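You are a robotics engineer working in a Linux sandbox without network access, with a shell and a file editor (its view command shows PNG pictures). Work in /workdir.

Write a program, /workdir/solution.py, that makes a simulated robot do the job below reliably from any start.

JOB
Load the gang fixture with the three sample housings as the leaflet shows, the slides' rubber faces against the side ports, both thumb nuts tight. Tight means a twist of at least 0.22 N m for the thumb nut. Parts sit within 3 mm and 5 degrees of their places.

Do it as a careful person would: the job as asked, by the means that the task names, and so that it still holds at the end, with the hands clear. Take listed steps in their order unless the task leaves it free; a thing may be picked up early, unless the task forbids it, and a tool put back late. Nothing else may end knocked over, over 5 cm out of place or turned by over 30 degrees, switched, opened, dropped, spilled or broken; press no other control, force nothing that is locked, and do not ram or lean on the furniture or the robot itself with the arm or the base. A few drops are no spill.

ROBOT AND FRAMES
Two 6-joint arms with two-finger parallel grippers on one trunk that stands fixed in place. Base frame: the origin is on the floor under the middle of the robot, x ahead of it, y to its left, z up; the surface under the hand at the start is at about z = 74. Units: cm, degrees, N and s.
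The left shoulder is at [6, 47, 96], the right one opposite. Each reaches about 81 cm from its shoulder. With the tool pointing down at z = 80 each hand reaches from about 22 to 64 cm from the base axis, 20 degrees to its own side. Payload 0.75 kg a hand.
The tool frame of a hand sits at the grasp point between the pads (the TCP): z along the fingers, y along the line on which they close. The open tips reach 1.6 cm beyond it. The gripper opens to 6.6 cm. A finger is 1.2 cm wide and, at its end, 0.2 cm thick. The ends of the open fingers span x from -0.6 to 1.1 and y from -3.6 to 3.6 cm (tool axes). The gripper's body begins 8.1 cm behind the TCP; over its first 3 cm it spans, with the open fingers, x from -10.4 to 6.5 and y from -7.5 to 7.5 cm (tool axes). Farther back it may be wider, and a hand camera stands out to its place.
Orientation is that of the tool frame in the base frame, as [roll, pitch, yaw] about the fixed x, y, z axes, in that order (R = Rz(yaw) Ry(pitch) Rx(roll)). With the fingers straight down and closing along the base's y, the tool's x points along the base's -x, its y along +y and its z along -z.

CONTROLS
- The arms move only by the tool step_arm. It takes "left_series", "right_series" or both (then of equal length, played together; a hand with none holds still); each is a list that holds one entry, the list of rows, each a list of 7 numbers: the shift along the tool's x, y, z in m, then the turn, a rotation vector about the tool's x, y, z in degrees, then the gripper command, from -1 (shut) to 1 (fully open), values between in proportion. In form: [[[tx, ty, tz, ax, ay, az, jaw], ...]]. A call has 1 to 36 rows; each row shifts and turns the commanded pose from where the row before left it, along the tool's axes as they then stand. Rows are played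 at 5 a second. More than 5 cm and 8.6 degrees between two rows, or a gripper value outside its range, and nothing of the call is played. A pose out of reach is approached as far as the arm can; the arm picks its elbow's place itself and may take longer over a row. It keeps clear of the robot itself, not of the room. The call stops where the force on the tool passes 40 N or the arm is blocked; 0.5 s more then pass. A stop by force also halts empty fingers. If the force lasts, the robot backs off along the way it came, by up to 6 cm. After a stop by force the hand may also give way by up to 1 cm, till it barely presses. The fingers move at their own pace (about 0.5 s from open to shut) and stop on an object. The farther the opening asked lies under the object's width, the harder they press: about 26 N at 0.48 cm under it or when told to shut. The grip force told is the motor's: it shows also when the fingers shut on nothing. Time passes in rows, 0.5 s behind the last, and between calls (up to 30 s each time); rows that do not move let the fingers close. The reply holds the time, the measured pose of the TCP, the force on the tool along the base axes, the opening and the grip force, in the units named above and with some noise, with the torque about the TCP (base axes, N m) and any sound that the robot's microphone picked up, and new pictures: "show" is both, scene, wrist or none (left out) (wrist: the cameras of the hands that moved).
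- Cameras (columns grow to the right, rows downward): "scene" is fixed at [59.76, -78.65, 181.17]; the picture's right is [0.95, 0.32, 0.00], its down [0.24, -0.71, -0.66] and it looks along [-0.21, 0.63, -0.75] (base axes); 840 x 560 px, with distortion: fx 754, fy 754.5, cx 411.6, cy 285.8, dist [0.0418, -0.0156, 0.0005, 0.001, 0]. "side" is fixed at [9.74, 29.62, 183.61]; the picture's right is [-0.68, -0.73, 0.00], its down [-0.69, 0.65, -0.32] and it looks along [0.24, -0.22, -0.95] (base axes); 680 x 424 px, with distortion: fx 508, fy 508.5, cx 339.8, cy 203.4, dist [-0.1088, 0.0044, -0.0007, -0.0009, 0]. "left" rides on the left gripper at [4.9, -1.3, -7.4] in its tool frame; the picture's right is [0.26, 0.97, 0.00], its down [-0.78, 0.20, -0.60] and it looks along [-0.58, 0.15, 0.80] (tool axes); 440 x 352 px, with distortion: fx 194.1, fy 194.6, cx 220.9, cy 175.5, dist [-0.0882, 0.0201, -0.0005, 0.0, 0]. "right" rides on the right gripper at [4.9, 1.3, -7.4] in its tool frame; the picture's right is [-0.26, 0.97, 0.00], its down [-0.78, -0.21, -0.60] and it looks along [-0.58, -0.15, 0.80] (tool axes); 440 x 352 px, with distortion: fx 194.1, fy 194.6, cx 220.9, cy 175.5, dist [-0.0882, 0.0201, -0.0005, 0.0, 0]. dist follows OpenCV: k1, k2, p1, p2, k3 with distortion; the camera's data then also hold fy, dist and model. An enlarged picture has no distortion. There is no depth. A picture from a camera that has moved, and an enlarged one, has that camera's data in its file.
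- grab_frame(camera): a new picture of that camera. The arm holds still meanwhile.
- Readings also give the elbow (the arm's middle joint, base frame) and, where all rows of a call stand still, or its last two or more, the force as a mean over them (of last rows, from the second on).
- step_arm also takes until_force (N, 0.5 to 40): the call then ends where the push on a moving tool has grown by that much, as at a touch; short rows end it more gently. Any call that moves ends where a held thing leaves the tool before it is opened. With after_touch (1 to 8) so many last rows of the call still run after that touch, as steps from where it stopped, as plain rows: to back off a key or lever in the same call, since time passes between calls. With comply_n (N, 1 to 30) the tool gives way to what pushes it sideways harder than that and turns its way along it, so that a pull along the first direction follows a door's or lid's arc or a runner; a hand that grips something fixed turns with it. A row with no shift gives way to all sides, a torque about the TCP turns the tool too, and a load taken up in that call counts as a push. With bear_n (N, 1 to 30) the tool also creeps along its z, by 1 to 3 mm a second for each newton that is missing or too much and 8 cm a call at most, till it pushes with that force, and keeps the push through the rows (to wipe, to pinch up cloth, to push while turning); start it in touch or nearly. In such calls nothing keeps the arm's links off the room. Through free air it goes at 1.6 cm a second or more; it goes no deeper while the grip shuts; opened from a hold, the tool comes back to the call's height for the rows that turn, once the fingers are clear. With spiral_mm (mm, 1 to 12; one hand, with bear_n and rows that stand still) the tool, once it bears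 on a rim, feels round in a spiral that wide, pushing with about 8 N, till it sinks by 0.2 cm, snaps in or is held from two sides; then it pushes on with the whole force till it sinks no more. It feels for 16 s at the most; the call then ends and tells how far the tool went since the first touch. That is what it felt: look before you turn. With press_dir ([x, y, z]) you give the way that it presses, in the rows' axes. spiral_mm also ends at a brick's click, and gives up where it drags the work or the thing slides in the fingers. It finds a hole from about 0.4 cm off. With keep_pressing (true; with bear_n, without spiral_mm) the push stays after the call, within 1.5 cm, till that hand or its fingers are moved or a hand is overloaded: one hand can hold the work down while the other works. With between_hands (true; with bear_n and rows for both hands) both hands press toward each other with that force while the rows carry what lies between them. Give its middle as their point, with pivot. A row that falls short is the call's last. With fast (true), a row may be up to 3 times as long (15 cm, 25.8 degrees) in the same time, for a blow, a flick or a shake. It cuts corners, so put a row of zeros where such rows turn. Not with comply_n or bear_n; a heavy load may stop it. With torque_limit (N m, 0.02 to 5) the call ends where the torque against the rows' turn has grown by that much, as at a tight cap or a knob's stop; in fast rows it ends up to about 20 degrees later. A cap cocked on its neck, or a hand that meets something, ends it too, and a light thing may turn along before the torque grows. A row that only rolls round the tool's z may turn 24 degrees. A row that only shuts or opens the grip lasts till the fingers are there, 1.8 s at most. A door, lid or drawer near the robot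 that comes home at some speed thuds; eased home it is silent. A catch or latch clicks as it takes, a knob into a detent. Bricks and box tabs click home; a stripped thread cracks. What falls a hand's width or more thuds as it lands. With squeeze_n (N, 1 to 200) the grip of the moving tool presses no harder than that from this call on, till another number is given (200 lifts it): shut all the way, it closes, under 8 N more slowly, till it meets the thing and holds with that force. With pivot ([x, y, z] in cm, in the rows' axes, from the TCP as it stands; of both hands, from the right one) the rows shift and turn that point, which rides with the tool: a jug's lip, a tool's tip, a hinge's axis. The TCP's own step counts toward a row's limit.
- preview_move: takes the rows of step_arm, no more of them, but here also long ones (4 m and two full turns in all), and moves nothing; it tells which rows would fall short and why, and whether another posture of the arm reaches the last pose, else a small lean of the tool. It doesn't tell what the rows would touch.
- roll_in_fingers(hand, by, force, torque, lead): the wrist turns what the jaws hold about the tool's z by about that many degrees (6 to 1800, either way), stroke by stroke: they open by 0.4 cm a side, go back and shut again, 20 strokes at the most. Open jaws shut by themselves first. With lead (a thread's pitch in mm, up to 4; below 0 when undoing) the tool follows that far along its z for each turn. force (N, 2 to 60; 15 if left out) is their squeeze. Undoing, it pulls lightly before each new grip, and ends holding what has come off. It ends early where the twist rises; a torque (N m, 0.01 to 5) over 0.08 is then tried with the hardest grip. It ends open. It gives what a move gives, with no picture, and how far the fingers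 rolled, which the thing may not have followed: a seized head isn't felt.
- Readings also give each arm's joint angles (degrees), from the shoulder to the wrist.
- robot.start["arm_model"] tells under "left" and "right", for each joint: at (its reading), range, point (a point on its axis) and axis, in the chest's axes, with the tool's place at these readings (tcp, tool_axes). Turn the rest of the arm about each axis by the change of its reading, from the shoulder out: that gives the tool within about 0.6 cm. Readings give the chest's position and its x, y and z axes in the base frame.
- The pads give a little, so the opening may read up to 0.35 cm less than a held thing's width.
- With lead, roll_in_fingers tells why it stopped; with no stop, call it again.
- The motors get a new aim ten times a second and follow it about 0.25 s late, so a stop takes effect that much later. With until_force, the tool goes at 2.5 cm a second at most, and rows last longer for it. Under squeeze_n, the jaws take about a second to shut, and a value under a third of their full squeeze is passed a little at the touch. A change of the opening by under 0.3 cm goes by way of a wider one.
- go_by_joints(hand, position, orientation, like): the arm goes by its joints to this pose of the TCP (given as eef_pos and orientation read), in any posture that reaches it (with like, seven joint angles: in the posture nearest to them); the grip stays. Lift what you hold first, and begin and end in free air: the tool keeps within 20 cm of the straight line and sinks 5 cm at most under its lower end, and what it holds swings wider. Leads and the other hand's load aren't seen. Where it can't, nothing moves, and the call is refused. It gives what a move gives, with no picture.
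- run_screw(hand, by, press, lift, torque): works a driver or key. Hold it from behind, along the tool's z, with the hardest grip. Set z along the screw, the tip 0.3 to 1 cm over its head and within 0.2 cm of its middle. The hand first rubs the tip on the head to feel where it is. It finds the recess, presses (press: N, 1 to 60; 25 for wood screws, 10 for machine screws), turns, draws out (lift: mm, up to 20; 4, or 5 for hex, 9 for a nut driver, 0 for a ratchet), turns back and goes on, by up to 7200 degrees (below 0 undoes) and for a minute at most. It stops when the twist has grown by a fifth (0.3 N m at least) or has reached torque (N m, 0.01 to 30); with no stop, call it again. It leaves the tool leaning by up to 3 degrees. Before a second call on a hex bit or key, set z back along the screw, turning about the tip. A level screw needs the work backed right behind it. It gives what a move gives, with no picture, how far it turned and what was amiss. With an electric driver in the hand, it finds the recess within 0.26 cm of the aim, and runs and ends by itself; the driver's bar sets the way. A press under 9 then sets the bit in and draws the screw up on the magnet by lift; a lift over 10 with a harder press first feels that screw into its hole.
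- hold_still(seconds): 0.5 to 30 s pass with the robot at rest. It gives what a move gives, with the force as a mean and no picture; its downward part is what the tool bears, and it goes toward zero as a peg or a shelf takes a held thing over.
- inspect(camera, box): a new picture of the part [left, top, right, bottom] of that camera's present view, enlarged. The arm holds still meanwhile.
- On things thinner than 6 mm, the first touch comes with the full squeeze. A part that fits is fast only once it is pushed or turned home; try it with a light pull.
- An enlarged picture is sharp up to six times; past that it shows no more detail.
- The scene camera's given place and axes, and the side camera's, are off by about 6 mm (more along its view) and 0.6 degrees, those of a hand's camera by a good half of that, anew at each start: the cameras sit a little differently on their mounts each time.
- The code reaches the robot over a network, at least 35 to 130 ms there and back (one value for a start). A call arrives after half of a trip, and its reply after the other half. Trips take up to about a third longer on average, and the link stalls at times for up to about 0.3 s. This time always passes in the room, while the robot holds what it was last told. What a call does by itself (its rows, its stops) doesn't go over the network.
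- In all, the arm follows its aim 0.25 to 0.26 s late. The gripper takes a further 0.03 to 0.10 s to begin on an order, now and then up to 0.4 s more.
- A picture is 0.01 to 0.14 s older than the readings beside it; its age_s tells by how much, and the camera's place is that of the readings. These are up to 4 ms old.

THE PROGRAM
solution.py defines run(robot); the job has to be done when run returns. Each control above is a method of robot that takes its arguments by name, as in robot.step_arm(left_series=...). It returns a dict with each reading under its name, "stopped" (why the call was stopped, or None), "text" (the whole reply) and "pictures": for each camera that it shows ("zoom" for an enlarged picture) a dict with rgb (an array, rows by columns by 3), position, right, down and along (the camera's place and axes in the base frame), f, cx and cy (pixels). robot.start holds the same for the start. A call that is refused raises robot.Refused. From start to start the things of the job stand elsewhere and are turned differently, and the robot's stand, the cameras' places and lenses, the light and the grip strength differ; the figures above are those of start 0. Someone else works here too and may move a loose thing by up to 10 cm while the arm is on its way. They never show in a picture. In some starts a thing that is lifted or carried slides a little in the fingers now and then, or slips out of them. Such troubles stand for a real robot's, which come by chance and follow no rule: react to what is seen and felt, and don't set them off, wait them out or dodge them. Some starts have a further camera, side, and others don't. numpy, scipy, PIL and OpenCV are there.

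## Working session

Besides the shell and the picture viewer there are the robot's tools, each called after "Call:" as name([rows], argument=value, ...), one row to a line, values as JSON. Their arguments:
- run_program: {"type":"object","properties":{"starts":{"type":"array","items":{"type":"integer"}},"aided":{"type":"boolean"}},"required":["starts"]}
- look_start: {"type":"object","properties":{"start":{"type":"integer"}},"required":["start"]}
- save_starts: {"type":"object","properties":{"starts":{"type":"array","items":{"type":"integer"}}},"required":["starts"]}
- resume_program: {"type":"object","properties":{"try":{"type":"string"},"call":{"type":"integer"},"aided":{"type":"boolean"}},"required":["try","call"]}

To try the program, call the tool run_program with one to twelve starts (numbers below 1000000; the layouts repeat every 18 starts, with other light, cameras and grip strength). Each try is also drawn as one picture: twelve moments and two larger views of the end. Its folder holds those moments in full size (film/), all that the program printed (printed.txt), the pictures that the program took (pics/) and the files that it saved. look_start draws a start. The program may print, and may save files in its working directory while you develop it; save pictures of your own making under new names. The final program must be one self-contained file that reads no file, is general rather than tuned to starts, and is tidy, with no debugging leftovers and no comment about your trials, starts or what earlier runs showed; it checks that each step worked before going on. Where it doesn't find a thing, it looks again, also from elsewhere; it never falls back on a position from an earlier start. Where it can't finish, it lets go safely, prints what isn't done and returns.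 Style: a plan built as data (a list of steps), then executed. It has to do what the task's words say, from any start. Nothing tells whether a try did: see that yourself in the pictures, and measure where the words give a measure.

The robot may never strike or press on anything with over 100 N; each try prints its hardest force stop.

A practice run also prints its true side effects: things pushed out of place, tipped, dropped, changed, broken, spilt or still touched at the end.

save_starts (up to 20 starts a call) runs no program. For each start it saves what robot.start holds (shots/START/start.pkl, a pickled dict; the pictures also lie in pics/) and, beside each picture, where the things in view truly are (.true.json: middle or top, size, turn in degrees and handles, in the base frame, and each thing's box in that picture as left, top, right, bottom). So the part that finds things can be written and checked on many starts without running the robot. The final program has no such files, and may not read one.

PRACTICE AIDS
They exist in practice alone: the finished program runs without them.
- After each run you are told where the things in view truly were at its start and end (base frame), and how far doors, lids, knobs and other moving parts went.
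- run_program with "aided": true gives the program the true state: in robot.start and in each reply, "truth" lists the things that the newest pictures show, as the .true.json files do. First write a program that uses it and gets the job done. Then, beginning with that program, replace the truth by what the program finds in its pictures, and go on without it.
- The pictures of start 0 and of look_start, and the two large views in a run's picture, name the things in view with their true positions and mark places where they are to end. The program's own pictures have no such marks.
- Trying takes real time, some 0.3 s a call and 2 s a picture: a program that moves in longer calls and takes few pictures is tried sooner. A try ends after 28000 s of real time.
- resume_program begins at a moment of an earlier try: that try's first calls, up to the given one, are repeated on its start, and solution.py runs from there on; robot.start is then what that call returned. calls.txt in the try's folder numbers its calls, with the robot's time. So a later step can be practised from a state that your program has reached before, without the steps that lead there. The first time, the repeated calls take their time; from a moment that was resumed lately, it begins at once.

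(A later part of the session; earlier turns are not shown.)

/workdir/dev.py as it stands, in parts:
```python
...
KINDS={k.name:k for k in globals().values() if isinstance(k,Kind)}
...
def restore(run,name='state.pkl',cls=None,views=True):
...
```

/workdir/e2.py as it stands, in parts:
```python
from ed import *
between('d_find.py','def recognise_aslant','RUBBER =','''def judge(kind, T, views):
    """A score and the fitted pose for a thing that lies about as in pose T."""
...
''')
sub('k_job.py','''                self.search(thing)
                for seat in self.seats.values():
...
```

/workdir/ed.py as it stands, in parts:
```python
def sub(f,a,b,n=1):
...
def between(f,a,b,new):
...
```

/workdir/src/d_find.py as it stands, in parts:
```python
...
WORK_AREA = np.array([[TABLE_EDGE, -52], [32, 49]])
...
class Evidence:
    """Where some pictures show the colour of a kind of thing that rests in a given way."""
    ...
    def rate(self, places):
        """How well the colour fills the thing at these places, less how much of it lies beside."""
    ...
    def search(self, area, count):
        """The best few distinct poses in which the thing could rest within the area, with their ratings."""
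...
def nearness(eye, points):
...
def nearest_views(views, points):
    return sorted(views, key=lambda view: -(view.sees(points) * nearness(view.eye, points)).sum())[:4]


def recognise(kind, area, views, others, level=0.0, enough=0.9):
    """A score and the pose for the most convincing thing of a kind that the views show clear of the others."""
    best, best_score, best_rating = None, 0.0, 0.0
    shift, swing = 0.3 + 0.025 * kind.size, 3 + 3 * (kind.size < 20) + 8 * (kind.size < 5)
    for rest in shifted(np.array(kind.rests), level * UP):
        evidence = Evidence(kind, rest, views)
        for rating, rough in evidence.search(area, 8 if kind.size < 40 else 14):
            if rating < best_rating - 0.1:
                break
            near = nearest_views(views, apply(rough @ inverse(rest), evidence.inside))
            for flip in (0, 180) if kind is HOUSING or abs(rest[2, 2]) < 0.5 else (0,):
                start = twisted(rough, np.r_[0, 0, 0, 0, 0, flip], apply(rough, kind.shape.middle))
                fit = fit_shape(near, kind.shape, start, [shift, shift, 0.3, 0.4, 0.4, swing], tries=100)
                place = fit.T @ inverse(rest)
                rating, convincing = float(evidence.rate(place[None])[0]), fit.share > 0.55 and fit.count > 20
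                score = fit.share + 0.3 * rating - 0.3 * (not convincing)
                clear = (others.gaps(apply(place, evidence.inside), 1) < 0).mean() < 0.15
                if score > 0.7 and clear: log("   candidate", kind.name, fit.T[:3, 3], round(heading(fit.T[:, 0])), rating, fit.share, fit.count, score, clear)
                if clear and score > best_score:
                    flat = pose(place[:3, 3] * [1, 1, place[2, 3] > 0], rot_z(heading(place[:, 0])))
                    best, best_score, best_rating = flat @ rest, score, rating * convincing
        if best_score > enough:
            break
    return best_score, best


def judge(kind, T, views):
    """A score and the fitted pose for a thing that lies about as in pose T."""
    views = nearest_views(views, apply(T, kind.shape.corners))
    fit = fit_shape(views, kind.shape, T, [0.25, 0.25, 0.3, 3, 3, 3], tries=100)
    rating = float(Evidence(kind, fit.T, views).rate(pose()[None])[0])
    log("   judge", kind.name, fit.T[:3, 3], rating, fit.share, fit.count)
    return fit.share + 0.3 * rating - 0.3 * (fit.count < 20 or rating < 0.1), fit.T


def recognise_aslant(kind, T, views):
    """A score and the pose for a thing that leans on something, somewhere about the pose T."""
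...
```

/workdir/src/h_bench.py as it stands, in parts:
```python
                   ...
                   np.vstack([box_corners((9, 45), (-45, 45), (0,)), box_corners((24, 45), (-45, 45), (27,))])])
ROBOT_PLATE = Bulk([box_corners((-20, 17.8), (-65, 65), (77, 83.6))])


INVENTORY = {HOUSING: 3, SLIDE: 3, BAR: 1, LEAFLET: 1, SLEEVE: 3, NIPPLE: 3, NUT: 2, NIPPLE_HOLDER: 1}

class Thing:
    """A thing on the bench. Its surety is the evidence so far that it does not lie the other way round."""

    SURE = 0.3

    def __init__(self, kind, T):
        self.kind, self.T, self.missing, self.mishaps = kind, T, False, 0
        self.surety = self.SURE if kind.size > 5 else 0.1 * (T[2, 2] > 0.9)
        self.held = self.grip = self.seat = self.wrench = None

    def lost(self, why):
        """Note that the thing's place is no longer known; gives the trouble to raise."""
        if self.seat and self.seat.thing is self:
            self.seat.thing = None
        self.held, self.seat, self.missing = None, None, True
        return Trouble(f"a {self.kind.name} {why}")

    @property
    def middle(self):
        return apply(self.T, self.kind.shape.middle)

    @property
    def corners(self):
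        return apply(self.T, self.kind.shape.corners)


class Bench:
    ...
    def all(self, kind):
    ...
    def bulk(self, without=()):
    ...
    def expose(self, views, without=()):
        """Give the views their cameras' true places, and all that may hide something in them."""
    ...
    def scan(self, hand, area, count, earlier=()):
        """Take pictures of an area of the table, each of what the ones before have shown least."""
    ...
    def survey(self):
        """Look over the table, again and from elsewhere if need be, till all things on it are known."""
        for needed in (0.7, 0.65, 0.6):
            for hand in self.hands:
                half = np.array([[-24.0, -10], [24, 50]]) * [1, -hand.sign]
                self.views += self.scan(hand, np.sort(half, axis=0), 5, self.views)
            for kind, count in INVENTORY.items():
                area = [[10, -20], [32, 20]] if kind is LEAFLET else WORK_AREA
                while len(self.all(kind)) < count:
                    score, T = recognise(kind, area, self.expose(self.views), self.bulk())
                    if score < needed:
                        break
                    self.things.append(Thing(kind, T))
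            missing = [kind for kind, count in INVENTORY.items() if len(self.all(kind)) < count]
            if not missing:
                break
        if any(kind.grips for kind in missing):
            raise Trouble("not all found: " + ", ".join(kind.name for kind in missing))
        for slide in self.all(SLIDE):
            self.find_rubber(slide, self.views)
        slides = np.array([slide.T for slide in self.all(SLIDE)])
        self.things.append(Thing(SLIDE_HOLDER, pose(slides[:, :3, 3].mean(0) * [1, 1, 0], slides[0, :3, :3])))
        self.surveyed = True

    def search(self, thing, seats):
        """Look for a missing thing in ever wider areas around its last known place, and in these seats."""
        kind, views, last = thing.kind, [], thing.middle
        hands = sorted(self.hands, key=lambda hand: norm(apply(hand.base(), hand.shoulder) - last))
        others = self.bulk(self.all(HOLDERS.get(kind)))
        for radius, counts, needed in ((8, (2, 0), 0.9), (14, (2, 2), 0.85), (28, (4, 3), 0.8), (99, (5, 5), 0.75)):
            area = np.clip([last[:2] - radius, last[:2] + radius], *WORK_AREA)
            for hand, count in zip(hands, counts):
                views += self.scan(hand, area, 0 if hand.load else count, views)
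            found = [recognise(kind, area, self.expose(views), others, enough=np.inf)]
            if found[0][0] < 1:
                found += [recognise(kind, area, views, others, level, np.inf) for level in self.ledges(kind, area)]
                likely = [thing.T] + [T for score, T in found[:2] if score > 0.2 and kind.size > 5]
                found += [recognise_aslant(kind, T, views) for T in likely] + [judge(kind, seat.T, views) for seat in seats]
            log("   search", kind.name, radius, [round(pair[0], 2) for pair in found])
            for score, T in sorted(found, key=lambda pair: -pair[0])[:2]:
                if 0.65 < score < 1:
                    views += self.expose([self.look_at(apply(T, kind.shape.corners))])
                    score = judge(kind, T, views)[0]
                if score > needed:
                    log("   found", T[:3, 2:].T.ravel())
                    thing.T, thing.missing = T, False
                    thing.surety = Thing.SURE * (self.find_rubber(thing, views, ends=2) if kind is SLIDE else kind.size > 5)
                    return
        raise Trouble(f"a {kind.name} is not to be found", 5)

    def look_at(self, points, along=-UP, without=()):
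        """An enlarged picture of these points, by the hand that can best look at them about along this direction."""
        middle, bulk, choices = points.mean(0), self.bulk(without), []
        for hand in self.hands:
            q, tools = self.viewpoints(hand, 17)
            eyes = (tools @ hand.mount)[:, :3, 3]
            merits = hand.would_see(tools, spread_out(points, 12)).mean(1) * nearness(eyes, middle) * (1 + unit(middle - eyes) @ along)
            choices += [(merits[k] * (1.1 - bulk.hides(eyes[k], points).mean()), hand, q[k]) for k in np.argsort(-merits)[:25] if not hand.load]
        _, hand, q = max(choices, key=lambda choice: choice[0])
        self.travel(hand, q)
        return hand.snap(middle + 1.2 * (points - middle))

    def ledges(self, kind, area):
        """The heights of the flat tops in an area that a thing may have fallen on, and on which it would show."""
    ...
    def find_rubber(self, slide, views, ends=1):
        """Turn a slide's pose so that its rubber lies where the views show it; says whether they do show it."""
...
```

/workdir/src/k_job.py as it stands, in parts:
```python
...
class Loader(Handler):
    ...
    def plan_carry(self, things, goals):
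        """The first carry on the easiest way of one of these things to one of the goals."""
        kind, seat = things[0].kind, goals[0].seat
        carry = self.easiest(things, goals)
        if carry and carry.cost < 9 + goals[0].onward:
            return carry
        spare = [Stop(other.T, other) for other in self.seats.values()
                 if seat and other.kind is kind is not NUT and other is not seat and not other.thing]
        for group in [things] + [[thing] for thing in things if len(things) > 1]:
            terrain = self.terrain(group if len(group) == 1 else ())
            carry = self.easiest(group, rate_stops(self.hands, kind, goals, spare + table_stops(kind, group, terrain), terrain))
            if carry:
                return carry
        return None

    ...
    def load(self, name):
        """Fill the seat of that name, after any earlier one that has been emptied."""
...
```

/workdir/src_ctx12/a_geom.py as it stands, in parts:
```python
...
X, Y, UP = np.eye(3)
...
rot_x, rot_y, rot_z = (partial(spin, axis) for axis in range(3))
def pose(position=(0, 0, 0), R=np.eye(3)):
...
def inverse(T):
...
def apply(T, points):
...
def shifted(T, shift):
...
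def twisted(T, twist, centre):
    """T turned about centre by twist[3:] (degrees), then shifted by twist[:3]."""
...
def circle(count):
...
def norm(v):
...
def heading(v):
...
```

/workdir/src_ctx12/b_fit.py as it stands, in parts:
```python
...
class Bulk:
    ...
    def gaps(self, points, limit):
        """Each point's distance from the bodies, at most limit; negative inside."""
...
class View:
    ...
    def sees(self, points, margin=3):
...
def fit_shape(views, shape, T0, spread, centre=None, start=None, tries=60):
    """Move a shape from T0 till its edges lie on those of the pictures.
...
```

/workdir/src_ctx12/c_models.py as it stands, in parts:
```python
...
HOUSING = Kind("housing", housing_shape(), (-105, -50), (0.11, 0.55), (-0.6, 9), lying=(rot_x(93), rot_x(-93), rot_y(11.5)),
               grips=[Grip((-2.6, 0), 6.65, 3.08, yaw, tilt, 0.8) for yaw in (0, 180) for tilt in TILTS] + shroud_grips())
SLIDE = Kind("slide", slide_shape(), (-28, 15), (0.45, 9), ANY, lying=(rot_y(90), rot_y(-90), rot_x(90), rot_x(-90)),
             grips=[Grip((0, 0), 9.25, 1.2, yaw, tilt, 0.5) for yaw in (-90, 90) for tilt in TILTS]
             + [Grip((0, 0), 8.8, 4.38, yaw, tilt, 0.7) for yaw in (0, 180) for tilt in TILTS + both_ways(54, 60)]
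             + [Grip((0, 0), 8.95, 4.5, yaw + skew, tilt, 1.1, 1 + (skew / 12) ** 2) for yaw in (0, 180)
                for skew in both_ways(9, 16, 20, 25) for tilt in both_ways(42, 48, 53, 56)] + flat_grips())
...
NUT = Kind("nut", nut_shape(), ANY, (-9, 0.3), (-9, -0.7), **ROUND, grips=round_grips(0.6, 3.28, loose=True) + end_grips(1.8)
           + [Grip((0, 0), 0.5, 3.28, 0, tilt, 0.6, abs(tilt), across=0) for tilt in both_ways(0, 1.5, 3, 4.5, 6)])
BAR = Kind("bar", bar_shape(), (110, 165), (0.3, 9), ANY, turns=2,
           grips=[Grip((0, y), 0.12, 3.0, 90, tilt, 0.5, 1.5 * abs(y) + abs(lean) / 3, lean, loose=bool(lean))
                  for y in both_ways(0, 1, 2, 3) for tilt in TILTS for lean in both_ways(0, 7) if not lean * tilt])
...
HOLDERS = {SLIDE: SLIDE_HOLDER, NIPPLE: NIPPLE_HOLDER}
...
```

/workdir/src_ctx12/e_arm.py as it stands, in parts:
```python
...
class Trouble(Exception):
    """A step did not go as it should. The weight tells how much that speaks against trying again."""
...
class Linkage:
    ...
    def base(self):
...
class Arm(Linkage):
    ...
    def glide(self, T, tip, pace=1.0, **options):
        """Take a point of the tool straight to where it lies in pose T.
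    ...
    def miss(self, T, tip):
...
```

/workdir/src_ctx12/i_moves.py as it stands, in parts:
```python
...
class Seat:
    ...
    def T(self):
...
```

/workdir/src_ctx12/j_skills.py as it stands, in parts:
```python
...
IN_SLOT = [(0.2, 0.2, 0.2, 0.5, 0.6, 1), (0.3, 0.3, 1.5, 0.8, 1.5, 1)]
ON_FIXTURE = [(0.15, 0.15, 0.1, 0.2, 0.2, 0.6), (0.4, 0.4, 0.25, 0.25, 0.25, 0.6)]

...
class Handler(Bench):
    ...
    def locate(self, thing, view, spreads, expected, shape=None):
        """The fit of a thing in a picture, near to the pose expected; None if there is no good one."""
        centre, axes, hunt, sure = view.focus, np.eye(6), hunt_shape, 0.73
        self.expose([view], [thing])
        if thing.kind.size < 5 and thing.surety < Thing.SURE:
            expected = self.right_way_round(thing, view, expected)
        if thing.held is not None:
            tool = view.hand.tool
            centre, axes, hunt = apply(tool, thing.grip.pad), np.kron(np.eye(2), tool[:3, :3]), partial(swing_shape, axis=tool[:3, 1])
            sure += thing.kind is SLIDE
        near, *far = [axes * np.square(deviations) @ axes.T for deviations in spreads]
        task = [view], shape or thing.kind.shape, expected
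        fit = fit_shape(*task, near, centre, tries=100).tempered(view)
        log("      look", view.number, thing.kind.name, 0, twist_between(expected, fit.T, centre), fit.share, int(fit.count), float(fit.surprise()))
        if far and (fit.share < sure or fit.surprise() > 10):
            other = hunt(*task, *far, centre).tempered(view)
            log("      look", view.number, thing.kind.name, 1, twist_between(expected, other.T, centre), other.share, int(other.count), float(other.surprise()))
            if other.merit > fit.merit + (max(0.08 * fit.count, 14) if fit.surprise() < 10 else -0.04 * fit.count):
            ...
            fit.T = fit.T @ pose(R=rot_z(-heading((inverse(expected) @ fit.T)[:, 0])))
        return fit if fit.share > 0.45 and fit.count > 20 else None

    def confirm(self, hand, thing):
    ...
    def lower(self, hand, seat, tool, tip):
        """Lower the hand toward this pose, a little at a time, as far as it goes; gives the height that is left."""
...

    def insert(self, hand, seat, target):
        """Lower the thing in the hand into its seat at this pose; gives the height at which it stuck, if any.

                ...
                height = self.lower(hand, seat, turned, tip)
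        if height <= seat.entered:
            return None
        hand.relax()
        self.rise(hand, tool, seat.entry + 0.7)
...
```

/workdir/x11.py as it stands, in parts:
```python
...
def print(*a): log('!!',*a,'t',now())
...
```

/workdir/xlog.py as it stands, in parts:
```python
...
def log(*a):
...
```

View /workdir/tmp/show.png

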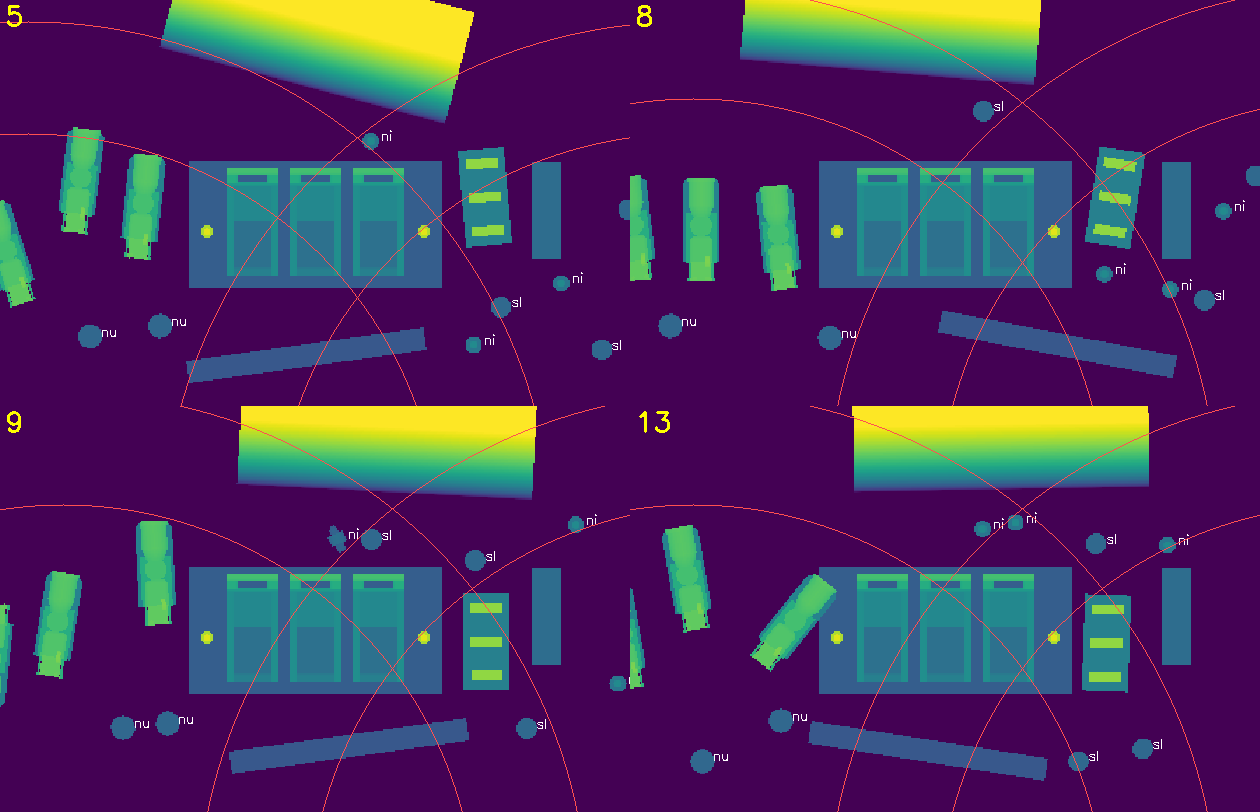

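```bash
cd /workdir && sed -n 1,75p src/b_fit.py; grep -n "class Grip" -A150 src/c_models.py | cut -c1-200; python3 t59.py 040
```

```text
# ---------------------------------------------------------------- bodies, pictures and model fitting

def box_corners(x, y, z):
    return np.array([[a, b, c] for a in x for b in y for c in z], float)


class Bulk:
    """A set of convex bodies, each given by its bounding planes and a sphere around it."""

    SIDES = 16

    def __init__(self, hulls=()):
        self.planes = np.zeros((len(hulls), self.SIDES, 4))
        self.middles, self.radii = np.zeros((len(hulls), 3)), np.zeros(len(hulls))
        for k, corners in enumerate(hulls):
            planes = np.unique(ConvexHull(corners).equations.round(4), axis=0)
            self.planes[k] = np.resize(planes, (self.SIDES, 4))
            self.middles[k] = (corners.min(0) + corners.max(0)) / 2
            self.radii[k] = np.linalg.norm(corners - self.middles[k], axis=1).max()

    @staticmethod
    def of(planes, middles, radii):
        bulk = Bulk()
        bulk.planes, bulk.middles, bulk.radii = planes, middles, radii
        return bulk

    def at(self, T):
        return Bulk.of(self.planes @ inverse(T), apply(T, self.middles), self.radii)

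    def grown(self, margin):
        return Bulk.of(self.planes - [0, 0, 0, margin], self.middles, self.radii + margin)

    def __add__(self, other):
        return Bulk.of(np.vstack([self.planes, other.planes]), np.vstack([self.middles, other.middles]),
                       np.r_[self.radii, other.radii])

    def hides(self, eye, points, skin=0.02):
        """Which points lie behind one of the bodies as seen from the eye."""
        rays, towards = points - eye, self.middles - eye
        abreast = unit(rays) @ towards.T
        along = np.clip(abreast, 0, np.linalg.norm(rays, axis=1, keepdims=True))
        point, body = np.nonzero((towards ** 2).sum(1) + along * (along - 2 * abreast) < self.radii ** 2)
        start = (self.planes @ np.r_[eye, 1] + skin)[body]
        rate = (self.planes[body, :, :3] @ rays[point, :, None])[..., 0] + 1e-12
        at = -start / rate
        through = np.where(rate < 0, at, 0).max(1, initial=0) < np.where(rate > 0, at, 1).min(1, initial=1)
        return np.bincount(point[through], minlength=len(points)) > 0

    def gaps(self, points, limit):
        """Each point's distance from the bodies, at most limit; negative inside."""
        low, high = points.min(0) - limit, points.max(0) + limit
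        near = np.nonzero(np.linalg.norm(self.middles - np.clip(self.middles, low, high), axis=1) < self.radii)[0]
        middles = self.middles[near]
        apart = (points ** 2).sum(1)[:, None] - 2 * points @ middles.T + (middles ** 2).sum(1)
        point, body = np.nonzero(apart < (self.radii[near] + limit) ** 2)
        planes = self.planes[near[body]]
        gaps = np.full(len(points), float(limit))
        np.minimum.at(gaps, point, ((planes[..., :3] @ points[point, :, None])[..., 0] + planes[..., 3]).max(1))
        return gaps


class View:
    """A picture with its camera; T is the camera's pose (x right, y down, z along)."""

    def __init__(self, picture):
        u, _, vt = np.linalg.svd(np.array([picture["right"], picture["down"], picture["along"]], float).T)
        self.T = pose(picture["position"], u @ vt)
        self.rgb = np.asarray(picture["rgb"])
        self.size = np.array(self.rgb.shape[1::-1])
        self.f = np.array([picture["f"], picture.get("fy", picture["f"])], float)
        self.centre = np.array([picture["cx"], picture["cy"]], float) - PIXEL_ORIGIN
        self.dist = np.array(picture.get("dist", [0] * 5), float)
        self.blockers, self.blurred = Bulk(), {}
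135:class Gripper:
136-    """The gripper's shape in the tool frame at one opening."""
137-
138-    FINGER = np.array([(0.85, 0, 1.62), (-0.22, 0, 1.62), (0.85, 0.2, 1.62), (-0.22, 0.2, 1.62),
139-                       (2.1, 0.3, -4.1), (-2.3, 0.4, -5.1), (2.0, 2.2, -3.6), (-2.3, 2.3, -5.1)])
140-
141-    def __init__(self, sign, width):
142-        carriage = box_corners((-2.5, 2.7), (0.35, 3.0), (-7.6, -4.4))
143-        jaws = [(part + width / 2 * Y) * [1, k, 1] for part in (self.FINGER, carriage) for k in (-1, 1)]
144-        rail = ((-1.9, 1.9), (-7.5, 7.5), (-10.2, -7.65)), ((-3.4, 3.2), (-6.3, 6.3), (-11, -9))
145-        camera = (4.3, 6.5), (1.3 * sign - 1.2, 1.3 * sign + 1.2), (-9.4, -6.9)
146-        block = (-10.9, -6), (-2.2, 2.2), (-14.5, -9.45)
147-        wrist = ((-6, 2.7), (-2.7, 2.7), (-16, -10)), ((-4, 4), (-4, 4), (-24, -16))
148-        hulls = jaws + [box_corners(*limits) for limits in (*rail, camera, block, *wrist)]
149-        self.fingers = Bulk(jaws).grown(0.12)
150-        self.corners, self.tips, self.body = np.vstack(hulls), surface_points(hulls[:2], 0.6), surface_points(hulls, 1.5)
151-        self.tips, self.body = self.tips[self.tips[:, 2] > -2], self.body[self.body[:, 2] < -1.5]
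152-
153-
154-gripper = cache(Gripper)
155-
156-
157:class Grip:
158-    """A way to hold a thing: the tool's pose in the thing's frame, with the fingertips down to a given level.
159-
160-    A loose grip is good for moving a thing about the table, but not for seating it. With a standoff, the
161-    fingers first stop that far short of their level.
162-    """
163-
164-    def __init__(self, place, level, width, yaw, tilt, depth=0.4, cost=0.0, lean=0.0, across=0.3, loose=False, standoff=0.0):
165-        self.width, self.cost, self.loose, self.standoff, self.settled = width, cost, loose, standoff, self
166-        self.pad = np.array([across, 0, 1.62 - depth])
167-        R = rot_z(yaw) @ rot_x(lean) @ rot_y(180 - tilt)
168-        height = level + depth * abs(R[2, 2]) + 0.55 * abs(R[2, 0]) + (width + PLAY) / 2 * abs(R[2, 1])
169-        self.T = pose(np.r_[place, height] - R @ self.pad, R)
170-
171-    def changed(self, T, loose):
172-        grip = copy(self)
173-        grip.T, grip.loose, grip.settled = T, loose or self.loose, grip
174-        return grip
175-
176-    def askew(self, angles):
177-        """This grip, taken with the tool turned a little; the thing falls into line with the pads as they shut."""
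178-        settled = self.changed(self.T @ twisted(pose(), np.r_[0, 0, 0, angles * Y], self.pad), True)
179-        grip = self.changed(settled.T @ twisted(pose(), np.r_[0, 0, 0, angles * (X + UP)], self.pad), True)
180-        grip.settled, grip.cost = settled, self.cost + 6 + norm(angles) / 3
181-        return grip
182-
183-
184-class Kind:
185-    """A kind of thing: its shape, its colour, the ways it can rest on the table and those to grip it.
186-
187-    The colour is given by limits on hue, saturation and lightness, all relative to the table's.
188-    """
189-
190-    def __init__(self, name, shape, hue, saturation, lightness, turns=1, lying=(), grips=()):
191-        self.name, self.shape = name, shape
192-        self.grips = list(filter(self.admits, grips))
193-        self.hue, self.saturation, self.lightness = hue, saturation, lightness
194-        self.symmetries = pose(R=rot_z(np.arange(turns) * 360 / turns))
195-        self.size = float(np.ptp(shape.corners, axis=0).max())
196-        self.rests = []
197-        for R in (np.eye(3), *lying):
198-            self.rests.append(pose(-np.r_[(R @ shape.middle)[:2], (shape.corners @ R[2]).min()], R))
199-
200-    def __str__(self):
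201-        return self.name
202-
203-    def admits(self, grip):
204-        return self.shape.bulk.gaps(apply(grip.T, gripper(0, grip.width + PLAY).body), 1).min() > 0.25
205-
206-    @cached_property
207-    def odd_grips(self):
208-        """Many more grips, for where none of the usual ones has room."""
209-        random = np.random.default_rng(0)
210-        grips = [self.grips[k % len(self.grips)].askew(random.uniform(-1, 1, 3) * [9, 7, 14]) for k in range(1200)]
211-        return list(filter(self.admits, grips))
212-
213-    def probes(self, rest):
214-        """Points inside the thing as it rests so, and points just beside it."""
215-        margin, corners, bulk = 0.5 + 0.05 * self.size, apply(rest, self.shape.corners), self.shape.bulk.at(rest)
216-        points = np.random.default_rng(0).uniform(corners.min(0) - margin * (X + Y), corners.max(0) + margin * (X + Y), (9000, 3))
217-        gaps = bulk.gaps(points, 2 * margin)
218-        beside = ~bulk.grown(0.3 * margin).hides(1000 * UP, points - 50 * UP) & (gaps < margin)
219-        return spread_out(points[gaps < -0.05][:200], 48), spread_out(points[beside][:300], 64)
220-
221-    @cached_property
222-    def surface(self):
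223-        return surface_points(self.shape.hulls, 1.0)
224-
225-    def tint(self, colours):
226-        hue, saturation, lightness = colours
227-        return (within(hue, self.hue, 8) * within(saturation, self.saturation, 0.06)
228-                * within(lightness, self.lightness, 0.2))
229-
230-
231-def round_grips(level, width, **options):
232-    tilts = both_ways(0, 10, 20, 28, 35, 42, 49, 56, 72, 90, 108, 130, 140, 180)
233-    return [Grip((0, 0), level, width, 0, tilt, **options) for tilt in tilts]
234-
235-
236-def end_grips(length):
237-    """Grips from end to end on a round thing that lies on its side."""
238-    return [Grip((0, 0), -PLAY / 2, length, yaw, 0, 0.55, 2, lean, loose=True) for yaw in (0, 7.5) for lean in (-90, 90)]
239-
240-
241-def shroud_grips():
242-    """Grips on the top of a housing's shroud, from either side: they set a fallen housing on its foot."""
243-    return [Grip((x, 0.55 * side), 8.5 + 0.3 * (tilt > 75), width, yaw, -side * np.sign(yaw) * tilt, 0.5, 2 + 2 * (tilt > 75),
244-                 loose=True, standoff=0.45)
245-            for side, x, width in ((1, -6.03, 2.75), (-1, -5.58, 3.7)) for yaw in (-90, 90) for tilt in (30, 38, 45, 52, 60, 73, 90)]
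246-
247-
248-def flat_grips():
249-    """Grips on either end of a slide that lies flat; those on its lower end serve to turn it."""
250-    grips = [Grip((-0.4 * k * np.sign(tilt), 0), 8.8, 4.38, 90 - 90 * k, tilt, 0.5, 2, loose=abs(tilt) > 60)
251-             for k in (-1, 1) for tilt in both_ways(36, 45, 54, 72, 90, 108, 126)]
252-    return grips + [grip.changed(end_over(10.6) @ grip.T, True) for grip in grips]
253-
254-
255-def end_over(length):
256-    return pose(length * UP, rot_x(180))
257-
258-
259-PLAY = 1.0
260-TILTS = both_ways(0, 8, 16, 23, 30, 36, 42, 48)
261-ROUND = dict(turns=24, lying=(rot_y(90), rot_y(180)))
262-ANY = (-999, 999)
263-HOUSING = Kind("housing", housing_shape(), (-105, -50), (0.11, 0.55), (-0.6, 9), lying=(rot_x(93), rot_x(-93), rot_y(11.5)),
264-               grips=[Grip((-2.6, 0), 6.65, 3.08, yaw, tilt, 0.8) for yaw in (0, 180) for tilt in TILTS] + shroud_grips())
265-SLIDE = Kind("slide", slide_shape(), (-28, 15), (0.45, 9), ANY, lying=(rot_y(90), rot_y(-90), rot_x(90), rot_x(-90)),
266-             grips=[Grip((0, 0), 9.25, 1.2, yaw, tilt, 0.5) for yaw in (-90, 90) for tilt in TILTS]
267-             + [Grip((0, 0), 8.8, 4.38, yaw, tilt, 0.7) for yaw in (0, 180) for tilt in TILTS + both_ways(54, 60)]
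268-             + [Grip((0, 0), 8.95, 4.5, yaw + skew, tilt, 1.1, 1 + (skew / 12) ** 2) for yaw in (0, 180)
269-                for skew in both_ways(9, 16, 20, 25) for tilt in both_ways(42, 48, 53, 56)] + flat_grips())
270-SLEEVE = Kind("sleeve", sleeve_shape(), (-62, -32), (0.55, 9), ANY, **ROUND, grips=round_grips(1.1, 2.8) + end_grips(1.85))
271-NIPPLE = Kind("nipple", nipple_shape(), (-95, -62), (0.45, 9), ANY, **ROUND, grips=round_grips(1.55, 2.2) + end_grips(3.7)
272-              + [Grip((0, 0), 2.62, 1.0, yaw, tilt, 0.3, 2, loose=True) for yaw in (0, 7.5) for tilt in both_ways(*range(28, 57, 4))])
273-NUT = Kind("nut", nut_shape(), ANY, (-9, 0.3), (-9, -0.7), **ROUND, grips=round_grips(0.6, 3.28, loose=True) + end_grips(1.8)
274-           + [Grip((0, 0), 0.5, 3.28, 0, tilt, 0.6, abs(tilt), across=0) for tilt in both_ways(0, 1.5, 3, 4.5, 6)])
275-BAR = Kind("bar", bar_shape(), (110, 165), (0.3, 9), ANY, turns=2,
276-           grips=[Grip((0, y), 0.12, 3.0, 90, tilt, 0.5, 1.5 * abs(y) + abs(lean) / 3, lean, loose=bool(lean))
277-                  for y in both_ways(0, 1, 2, 3) for tilt in TILTS for lean in both_ways(0, 7) if not lean * tilt])
278-FIXTURE = Kind("fixture", fixture_shape(), ANY, (-9, 0.3), (-9, -0.55))
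279-NEST_BLOCK = Kind("nests", Shape().box((-7.1, 8.1), (-12.6, 12.6), (PLATE, 4.0)), ANY, (-9, 0.3), (-9, -0.55))
280-LEAFLET = Kind("leaflet", leaflet_shape(), ANY, (-9, 0.25), (0.15, 9))
281-SLIDE_HOLDER = Kind("slide holder", Shape().box((-6.8, 6.8), (-3.2, 3.2), (0, 3)), ANY, (-9, 0.2), (0.2, 9), turns=2)
282-NIPPLE_HOLDER = Kind("nipple holder", Shape().box((-6.8, 6.8), (-2, 2), (0, 2)), ANY, (-9, 0.2), (0.2, 9), turns=2)
283-HOLDERS = {SLIDE: SLIDE_HOLDER, NIPPLE: NIPPLE_HOLDER}
284-BLOCKED = Kind("blocked place", Shape().box((-4, 4), (-4, 4), (0, 0.1)), ANY, ANY, ANY)
285-PORT_RIM = port_shape()
286-PORT_RIM.hulls = HOUSING.shape.hulls
('bar', 'H') 15 [0.87 0.87 0.9  0.93] [123. 124. 137.]
('bar', 'P') 22 [0.89 0.94 0.94 0.96] [112. 118. 156.]
('bar', 'T') 17 [0.55 0.82 0.93 0.96] [ 88. 131. 161.]
('fixture', 'H') 148 [0.   0.61 0.7  0.75] [  0.  67. 323.]
('fixture', 'P') 167 [0.13 0.65 0.72 0.76] [  0.  66. 343.]
('fixture', 'T') 12 [0.51 0.54 0.57 0.73] [ 46. 100. 402.]
('housing', 'H') 73 [0.51 0.56 0.59 0.68] [ 39.  57. 172.]
('housing', 'P') 77 [0.55 0.62 0.67 0.73] [ 16.  23. 141.]
('housing', 'T') 52 [0.32 0.5  0.69 0.72] [ 42. 186. 262.]
('nipple', 'H') 35 [0.71 0.73 0.75 0.8 ] [ 34.  96. 135.]
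('nipple', 'P') 35 [0.73 0.78 0.82 0.87] [ 63.  73. 104.]
('nipple', 'T') 42 [0.49 0.7  0.88 0.91] [ 91. 133. 203.]
('nut', 'H') 20 [0.75 0.77 0.78 0.8 ] [168. 174. 187.]
('nut', 'P') 7 [0.73 0.74 0.74 0.78] [182. 183. 195.]
('nut', 'T') 20 [0.71 0.73 0.73 0.74] [176. 180. 186.]
('sleeve', 'H') 64 [0.54 0.76 0.84 0.88] [ 65.  91. 186.]
('sleeve', 'P') 68 [0.53 0.7  0.82 0.88] [39. 54. 90.]
('sleeve', 'T') 58 [0.32 0.47 0.84 0.92] [ 92. 121. 262.]
('slide', 'H') 69 [0.69 0.77 0.81 0.85] [ 58.  74. 211.]
('slide', 'P') 129 [0.63 0.71 0.79 0.85] [ 50.  56. 146.]
('slide', 'T') 96 [0.7  0.73 0.78 0.84] [ 59. 114. 218.]
```

```bash
cd /workdir && cp -r src src_ctx13 && cat > e3.py <<'EOF'
from ed import *
# --- recognition
between('d_find.py','def recognise(kind','def judge(','''def recognise(kind, area, views, others, level=0.0, enough=0.9):
    """A score and the pose for the most convincing thing of a kind that the views show at rest, clear of the others."""
    best, best_score, best_rating = None, 0.0, 0.0
    shift, swing = 0.3 + 0.025 * kind.size, 3 + 3 * (kind.size < 20) + 8 * kind.small
    for rest in shifted(np.array(kind.rests), level * UP):
        evidence, upright = Evidence(kind, rest, views), rest[2, 2] > 0.99
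        grounded = kind.small and not (upright and kind in HOLDERS)
        for rating, rough in evidence.search(area, 8 if kind.size < 40 else 14):
            if rating < best_rating - 0.1:
                break
            near = nearest_views(views, apply(rough @ inverse(rest), evidence.inside))
            for flip in (0, 180) if kind is HOUSING or abs(rest[2, 2]) < 0.5 else (0,):
                start = twisted(rough, np.r_[0, 0, 0, 0, 0, flip], apply(rough, kind.shape.middle))
                fit = fit_shape(near, kind.shape, start, [shift, shift, 0.12 if grounded else 0.3, 0.4, 0.4, swing], tries=100)
                place = fit.T @ inverse(rest)
                rating, convincing = float(evidence.rate(place[None])[0]), fit.share > 0.55 and fit.count > 20
                score = fit.share + 0.3 * (rating - (not convincing) - grounded * max(abs(place[2, 3]) - 0.15, 0))
                score -= 0.06 * (kind.small and not upright)
                inside = apply(place, evidence.inside)
                clear = (others.gaps(inside, 1) < 0).mean() < 0.15
                borne = not level or (others.gaps(inside * (X + Y) + (level - 0.3) * UP, 1) < 0).mean() > 0.15
                if score > 0.7 and clear: log("   candidate", kind.name, fit.T[:3, 3], round(fit.T[2, 2]), round(heading(fit.T[:, 0])), rating, fit.share, fit.count, score, borne)
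                if clear and borne and score > best_score:
                    flat = pose(place[:3, 3] * [1, 1, place[2, 3] > 0 and not grounded], rot_z(heading(place[:, 0])))
                    best, best_score, best_rating = flat @ rest, score, rating * convincing
        if best_score > enough:
            break
    return best_score, best


''')
sub('d_find.py','-(view.sees(points) * nearness(view.eye, points)).sum())[:4]','-view.f[0] * view.sees(points) @ nearness(view.eye, points))[:4]')
sub('c_models.py','''        self.rests = []
''','''        self.small, self.rests = self.size < 5, []
''')
EOF
cat ed.py; grep -n "size < 5\|size > 5" src/*.py | cut -c1-170
```

```text
def sub(f,a,b,n=1):
    p='/workdir/src/'+f if '/' not in f else f; s=open(p).read()
    assert s.count(a)>=1,(f,a[:60],'missing')
    assert n!=1 or s.count(a)==1,(f,a[:60],'not unique')
    open(p,'w').write(s.replace(a,b))
def between(f,a,b,new):
    p='/workdir/src/'+f; s=open(p).read(); i=s.index(a); j=s.index(b,i+1) if b else len(s)
    open(p,'w').write(s[:i]+new+s[j:])
src/d_find.py:62:        turn_step = (10 if kind.size > 20 else 20 if kind.size > 5 else 45) * turning
src/d_find.py:91:    shift, swing = 0.3 + 0.025 * kind.size, 3 + 3 * (kind.size < 20) + 8 * (kind.size < 5)
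src/h_bench.py:22:        self.surety = self.SURE if kind.size > 5 else 0.1 * (T[2, 2] > 0.9)
src/h_bench.py:190:                likely = [thing.T] + [T for score, T in found[:2] if score > 0.2 and kind.size > 5]
src/h_bench.py:200:                    thing.surety = Thing.SURE * (self.find_rubber(thing, views, ends=2) if kind is SLIDE else kind.size > 5)
src/i_moves.py:84:    for yaw in (0,) if kind.size < 5 and rest[2, 2] ** 2 > 0.9 else (0, 60, 120):
src/j_skills.py:75:        if thing.kind.size < 5 and thing.surety < Thing.SURE:
src/j_skills.py:279:        return back * max(0, 3.0 + 3.5 * (ray @ back) / ray[2]) * (hand.load.kind.size < 5)
```

```bash
cd /workdir && cat >> e3.py <<'EOF'
sub('h_bench.py','''        self.kind, self.T, self.missing, self.mishaps = kind, T, False, 0
        self.surety = self.SURE if kind.size > 5 else 0.1 * (T[2, 2] > 0.9)
''','''        self.kind, self.T, self.missing, self.mishaps, self.blurs = kind, T, False, 0, 0
        self.surety = 0.1 if kind.small else self.SURE
''')
sub('h_bench.py','''                    if score < needed:
                        break
                    self.things.append(Thing(kind, T))
''','''                    if score < needed:
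                        break
                    if kind.small and T[2, 2] < 0.9:
                        T = max((needed, T), self.study(kind, T, self.views), key=SCORE)[1]
                    self.things.append(Thing(kind, T))
''')
between('h_bench.py','    def search(self, thing, seats):','    def look_at(','''    def guesses(self, kind, last, area, views, seats):
        """Scores and poses, the best first, for a thing last known in this pose: at rest, aslant or in a seat."""
        others = self.bulk(self.all(HOLDERS.get(kind)))
        found = [recognise(kind, area, self.expose(views), others, enough=np.inf)]
        if found[0][0] < 1:
            found += [recognise(kind, area, views, others, level, np.inf) for level in self.ledges(kind, area)]
            likely = [last] + [T for score, T in found[:2] if score > 0.2 and not kind.small]
            found += [recognise_aslant(kind, T, views) for T in likely] + [judge(kind, seat.T, views) for seat in seats]
        log("   guesses", kind.name, [round(float(pair[0]), 2) for pair in found])
        return sorted(found, key=SCORE, reverse=True)

    def study(self, kind, T, views, seats=()):
        """A score and the pose, after a close look, for a thing that the views seem to show in pose T."""
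        views += self.expose([self.look_at(apply(T, kind.shape.corners))])
        if not kind.small:
            return judge(kind, T, views)[0], T
        return self.guesses(kind, T, apply(T, kind.shape.middle)[:2] + [[-2], [2]], views[-1:], seats)[0]

    def search(self, thing, seats):
        """Look for a missing thing in ever wider areas around its last known place, and in these seats."""
        kind, views, last = thing.kind, [], thing.middle
        hands = sorted(self.hands, key=lambda hand: norm(apply(hand.base(), hand.shoulder) - last))
        for radius, counts, needed in ((8, (2, 0), 0.9), (14, (2, 2), 0.85), (28, (4, 3), 0.8), (99, (5, 5), 0.75)):
            area = np.clip([last[:2] - radius, last[:2] + radius], *WORK_AREA)
            for hand, count in zip(hands, counts):
                views += self.scan(hand, area, 0 if hand.load else count, views)
            log("   search", kind.name, radius)
            for score, T in self.guesses(kind, thing.T, area, views, seats)[:2]:
                if score > 0.6 and (score < 1 or kind.small):
                    score, T = self.study(kind, T, views, seats)
                if score > needed:
                    log("   found", T[:3, 2:].T.ravel())
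                    thing.T, thing.missing, thing.surety = T, False, Thing(kind, T).surety
                    if kind is SLIDE and not self.find_rubber(thing, views, ends=2):
                        thing.surety = 0.0
                    return
        raise Trouble(f"a {kind.name} is not to be found", 5)

''')
sub('h_bench.py','''INVENTORY = {''','''SCORE = itemgetter(0)
INVENTORY = {''')
sub('h_bench.py','(77, 83.6))])\n\n\nSCORE','(77, 83.6))])\nSCORE')
sub('h_bench.py','''    """A thing on the bench. Its surety is the evidence so far that it does not lie the other way round."""''',
'''    """A thing on the bench. Its surety is the evidence so far that it does not lie the other way round.

    Mishaps count the vain tries to pick it up, blurs the pictures in which it did not show clearly.
    """''')
sub('h_bench.py','max(choices, key=lambda choice: choice[0])','max(choices, key=SCORE)')
sub('i_moves.py','kind.size < 5 and rest','kind.small and rest')
sub('j_skills.py','thing.kind.size < 5 and thing.surety','thing.kind.small and thing.surety')
sub('j_skills.py','(hand.load.kind.size < 5)','hand.load.kind.small')
sub('j_skills.py','''        return fit if fit.share > 0.45 and fit.count > 20 else None
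''','''        if fit.share > max(0.45, thing.kind.small * (0.65 - 0.04 * thing.blurs)) and fit.count > 20:
            return fit
        thing.blurs += 1
        return None
''')
sub('j_skills.py','ON_FIXTURE = [(0.15, 0.15, 0.1, 0.2, 0.2, 0.6), (0.4, 0.4, 0.25, 0.25, 0.25, 0.6)]','ON_FIXTURE = [(0.15, 0.15, 0.1, 0.2, 0.2, 0.25), (0.4, 0.4, 0.25, 0.25, 0.25, 0.3)]')
sub('j_skills.py','''    def insert(self, hand, seat, target):''','''    def rub(self, hand, seat, tool, tip):
        """Go round in widening circles with a light push, till the thing sinks in; gives the height that is left."""
        for offset in np.vstack([radius * circle(6) for radius in (0.25, 0.4, 0.5)]):
            height = -hand.miss(tool, tip)[2]
            log("      rub", offset, hand.miss(tool, tip), hand.reply[hand.side + "_contact_force"])
            if height <= seat.entered:
                break
            hand.glide(shifted(tool, offset + (height - 0.4) * UP), tip, 0.3, free=False)
        return self.lower(hand, seat, tool, tip)

    def insert(self, hand, seat, target):''')
sub('j_skills.py','''        if height <= seat.entered:
            return None
''','''        if seat.kind is BAR and height > seat.entered:
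            height = self.rub(hand, seat, tool, tip)
        if height <= seat.entered:
            return None
''')
sub('k_job.py','if seat and other.kind is kind is not NUT and other','if seat and not kind.small and other.kind is kind and other')
EOF
python3 e3.py && head -20 src/a_geom.py && cat t25.py
```

```text
from copy import copy
from functools import cache, cached_property, partial

import cv2
import numpy as np
from scipy.spatial import ConvexHull, KDTree
from scipy.spatial.transform import Rotation

# ---------------------------------------------------------------- geometry

PIXEL_ORIGIN = 0.5
X, Y, UP = np.eye(3)


def turn(vector):
    """Rotation matrix of a rotation vector in degrees."""
    return cv2.Rodrigues(np.radians(np.asarray(vector, float)))[0]


def turn_of(R):
from dev import *
import sys, dev, resource
dev.log=lambda *a:0
def tilt(T): return angle_between(T[:3,2],-UP)
class Fake(Loader):
    def move(b,m):
        t=m.thing; txt=f'{t.kind.name[:3]}({t.T[0,3]:.0f},{t.T[1,3]:.0f}){m.hand.side[0]}{tilt(m.pick):.0f}'+(f'w{m.grip.width}y{heading(m.grip.T[:3,1])%180-90:.0f}' if t.kind is SLIDE else '')+(f'c{m.grip.cost:.1f}' if m.grip.cost else '')
        if t.seat: t.seat.thing=None
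        t.T,t.seat=m.target,m.stop.seat; t.held=m.hand.load=None
        if t.seat: t.seat.thing=t
        if m.stop.sweep is not None: txt+=f' SWEEP{m.stop.sweep[:2].round(1)} face {heading(t.T[:,0]):.0f} tilt{tilt(m.grip.T):.0f}'; m.hand.load=t; t.grip=m.grip; t.held=inverse(m.grip.T)
        b.line.append(txt+'>'+(t.seat.name[:1] if t.seat else f'({t.T[0,3]:.0f},{t.T[1,3]:.0f})')+f'[{m.cost:.0f}]')
    def back_off(b,h): pass
    def search(b,t,s): t.missing=False
LAST=int(os.environ.get('LAST',21))
for s in map(int,sys.argv[1:]):
    b=true_bench(s,Fake); t0=time.time(); b.line=[]
    for k,(step,*a) in enumerate(PLAN[:LAST]):
        if k<3: continue
        try: step(b,*a)
        except Trouble as e: b.line.append('FAIL '+str(e)); break
        if k==5: b.line.append('||')
    print('==',s,FIX[s],len(b.line)-1,'moves',round(time.time()-t0),'s',resource.getrusage(0).ru_maxrss>>10,'MB:',' '.join(b.line))
```

```bash
cd /workdir && sed -i 's/^from functools import cache, cached_property, partial/from functools import cache, cached_property, partial\nfrom operator import itemgetter/' src/a_geom.py && (timeout 550 python3 t25.py 1 3 7 9 10 11 13 14 5 > tmp/t25a.txt 2>&1 &) ; cat > t60.py <<'EOF'
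from dev import *
import dev,sys
dev.log=lambda *a:0
for run in sys.argv[1:]:
    b=restore(run,cls=Loader); b.surveyed=True
    V=[v for v in b.views if hasattr(v,'fitted') and KINDS[v.fitted[0]].small and v.fitted[1][2,3]<3.5]
    b.things=b.things[:1]
    for v in V:
        k=KINDS[v.fitted[0]]; T=v.fitted[2]; t0=time.time(); m=apply(T,k.shape.middle)
        if m[2]>3: continue
        g=b.guesses(k,T,m[:2]+[[-2],[2]],[v],[])
        s,G=g[0]
        print(run,v.number,k.name,'was',m,round(T[2,2],1),'now',round(s,2),G is not None and (apply(G,k.shape.middle),round(G[2,2],1)),[round(x[0],2) for x in g[1:]],round(time.time()-t0,1))
EOF
timeout 500 python3 t60.py 040_start49 040_start37 2>&1 | sed 's/np.float64//g; s/array//g; s/  */ /g'; cat tmp/t25a.txt | cut -c1-600
```

```text
040_start49 24 nipple was [14.59 -5.37 1.89] 1.0 now 1.14 (([14.59, -5.38, 1.91]), (1.0)) [] 0.7
040_start49 105 nipple was [19.13 7.08 1.05] 0.0 now 1.05 (([19.13, 7.07, 1.1 ]), (0.0)) [] 0.7
040_start49 107 nipple was [-12.94 31.74 1.78] 1.0 now 1.2 (([-12.94, 31.74, 1.85]), (1.0)) [] 0.4
040_start49 159 sleeve was [ 12.53 -21.07 1.32] 0.0 now 1.11 (([ 12.41, -21.55, 0.93]), (1.0)) [] 0.6
040_start49 168 sleeve was [ 12.48 -21.59 1.7 ] -1.0 now 1.23 (([ 12.53, -21.57, 0.93]), (1.0)) [] 0.5
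040_start49 169 sleeve was [ 12.38 -21.56 1.67] -1.0 now 1.14 (([ 12.37, -21.55, 0.93]), (1.0)) [] 0.4
040_start49 171 sleeve was [-11.43 -26.39 1.38] -0.0 now 0.99 (([-11.41, -25.63, 1.4 ]), (0.0)) [(0.68)] 1.6
040_start49 172 sleeve was [-11.61 -26.5 1.56] 0.0 now 0.9 (([-11.59, -25.68, 1.4 ]), (0.0)) [(0.78)] 1.6
040_start49 204 sleeve was [-17.14 -23.48 2. ] -1.0 now 1.23 (([-17.11, -23.55, 0.93]), (1.0)) [] 0.3
040_start49 205 sleeve was [-17.12 -23.61 1.77] -1.0 now 1.13 (([-17.11, -23.62, 0.93]), (1.0)) [] 0.2
040_start49 207 sleeve was [ -5.47 -38.48 1.34] -0.0 now 1.03 (([ -6.01, -37.94, 1.4 ]), (0.0)) [] 0.8
040_start49 208 sleeve was [ -5.4 -38.5 1.77] -0.0 now 0.77 (([ -5.93, -37.99, 1.4 ]), (0.0)) [(0.59)] 1.3
040_start37 72 sleeve was [ -4.74 -44.43 0.89] 1.0 now 1.22 (([ -4.72, -44.44, 0.93]), (1.0)) [] 0.4
040_start37 74 sleeve was [-15.9 -0.97 0.8 ] 1.0 now 1.2 (([-15.87, -0.95, 0.93]), (1.0)) [] 0.6
040_start37 75 sleeve was [-15.71 -0.92 0.88] 1.0 now 1.23 (([-15.71, -0.92, 0.93]), (1.0)) [] 0.5
040_start37 79 sleeve was [-19.74 -21.2 0.79] 1.0 now 1.13 (([-19.75, -21.17, 0.93]), (1.0)) [] 0.8
040_start37 83 sleeve was [ 10.97 -43.04 1.33] 0.0 now 1.19 (([ 11.52, -43.06, 0.93]), (1.0)) [] 0.7
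040_start37 100 sleeve was [ 11.21 -42.9 2.48] -1.0 now 1.24 (([ 11.61, -43.03, 0.93]), (1.0)) [] 0.4
040_start37 109 sleeve was [ 11.63 -43.04 0.84] 1.0 now 1.2 (([ 11.66, -43.04, 0.93]), (1.0)) [] 0.3
040_start37 113 nipple was [-20.25 -6.91 1.89] 1.0 now 1.15 (([-20.25, -6.92, 1.91]), (1.0)) [] 0.5
040_start37 117 nipple was [-12.03 -37.8 1.75] 1.0 now 1.09 (([-12.03, -37.76, 1.85]), (1.0)) [] 0.7
040_start37 121 nipple was [ 3.68 -20.13 1.17] -0.0 now 1.05 (([ 3.68, -20.12, 1.1 ]), (0.0)) [] 0.4
040_start37 123 nipple was [-15.51 -30.26 1.06] -0.0 now 0.92 (([-15.51, -30.26, 1.1 ]), (0.0)) [(0.88)] 0.8
040_start37 124 nipple was [-15.39 -30.2 1.03] -0.0 now 0.82 (([-15.37, -30.2 , 1.1 ]), (0.0)) [(0.76)] 0.7
```

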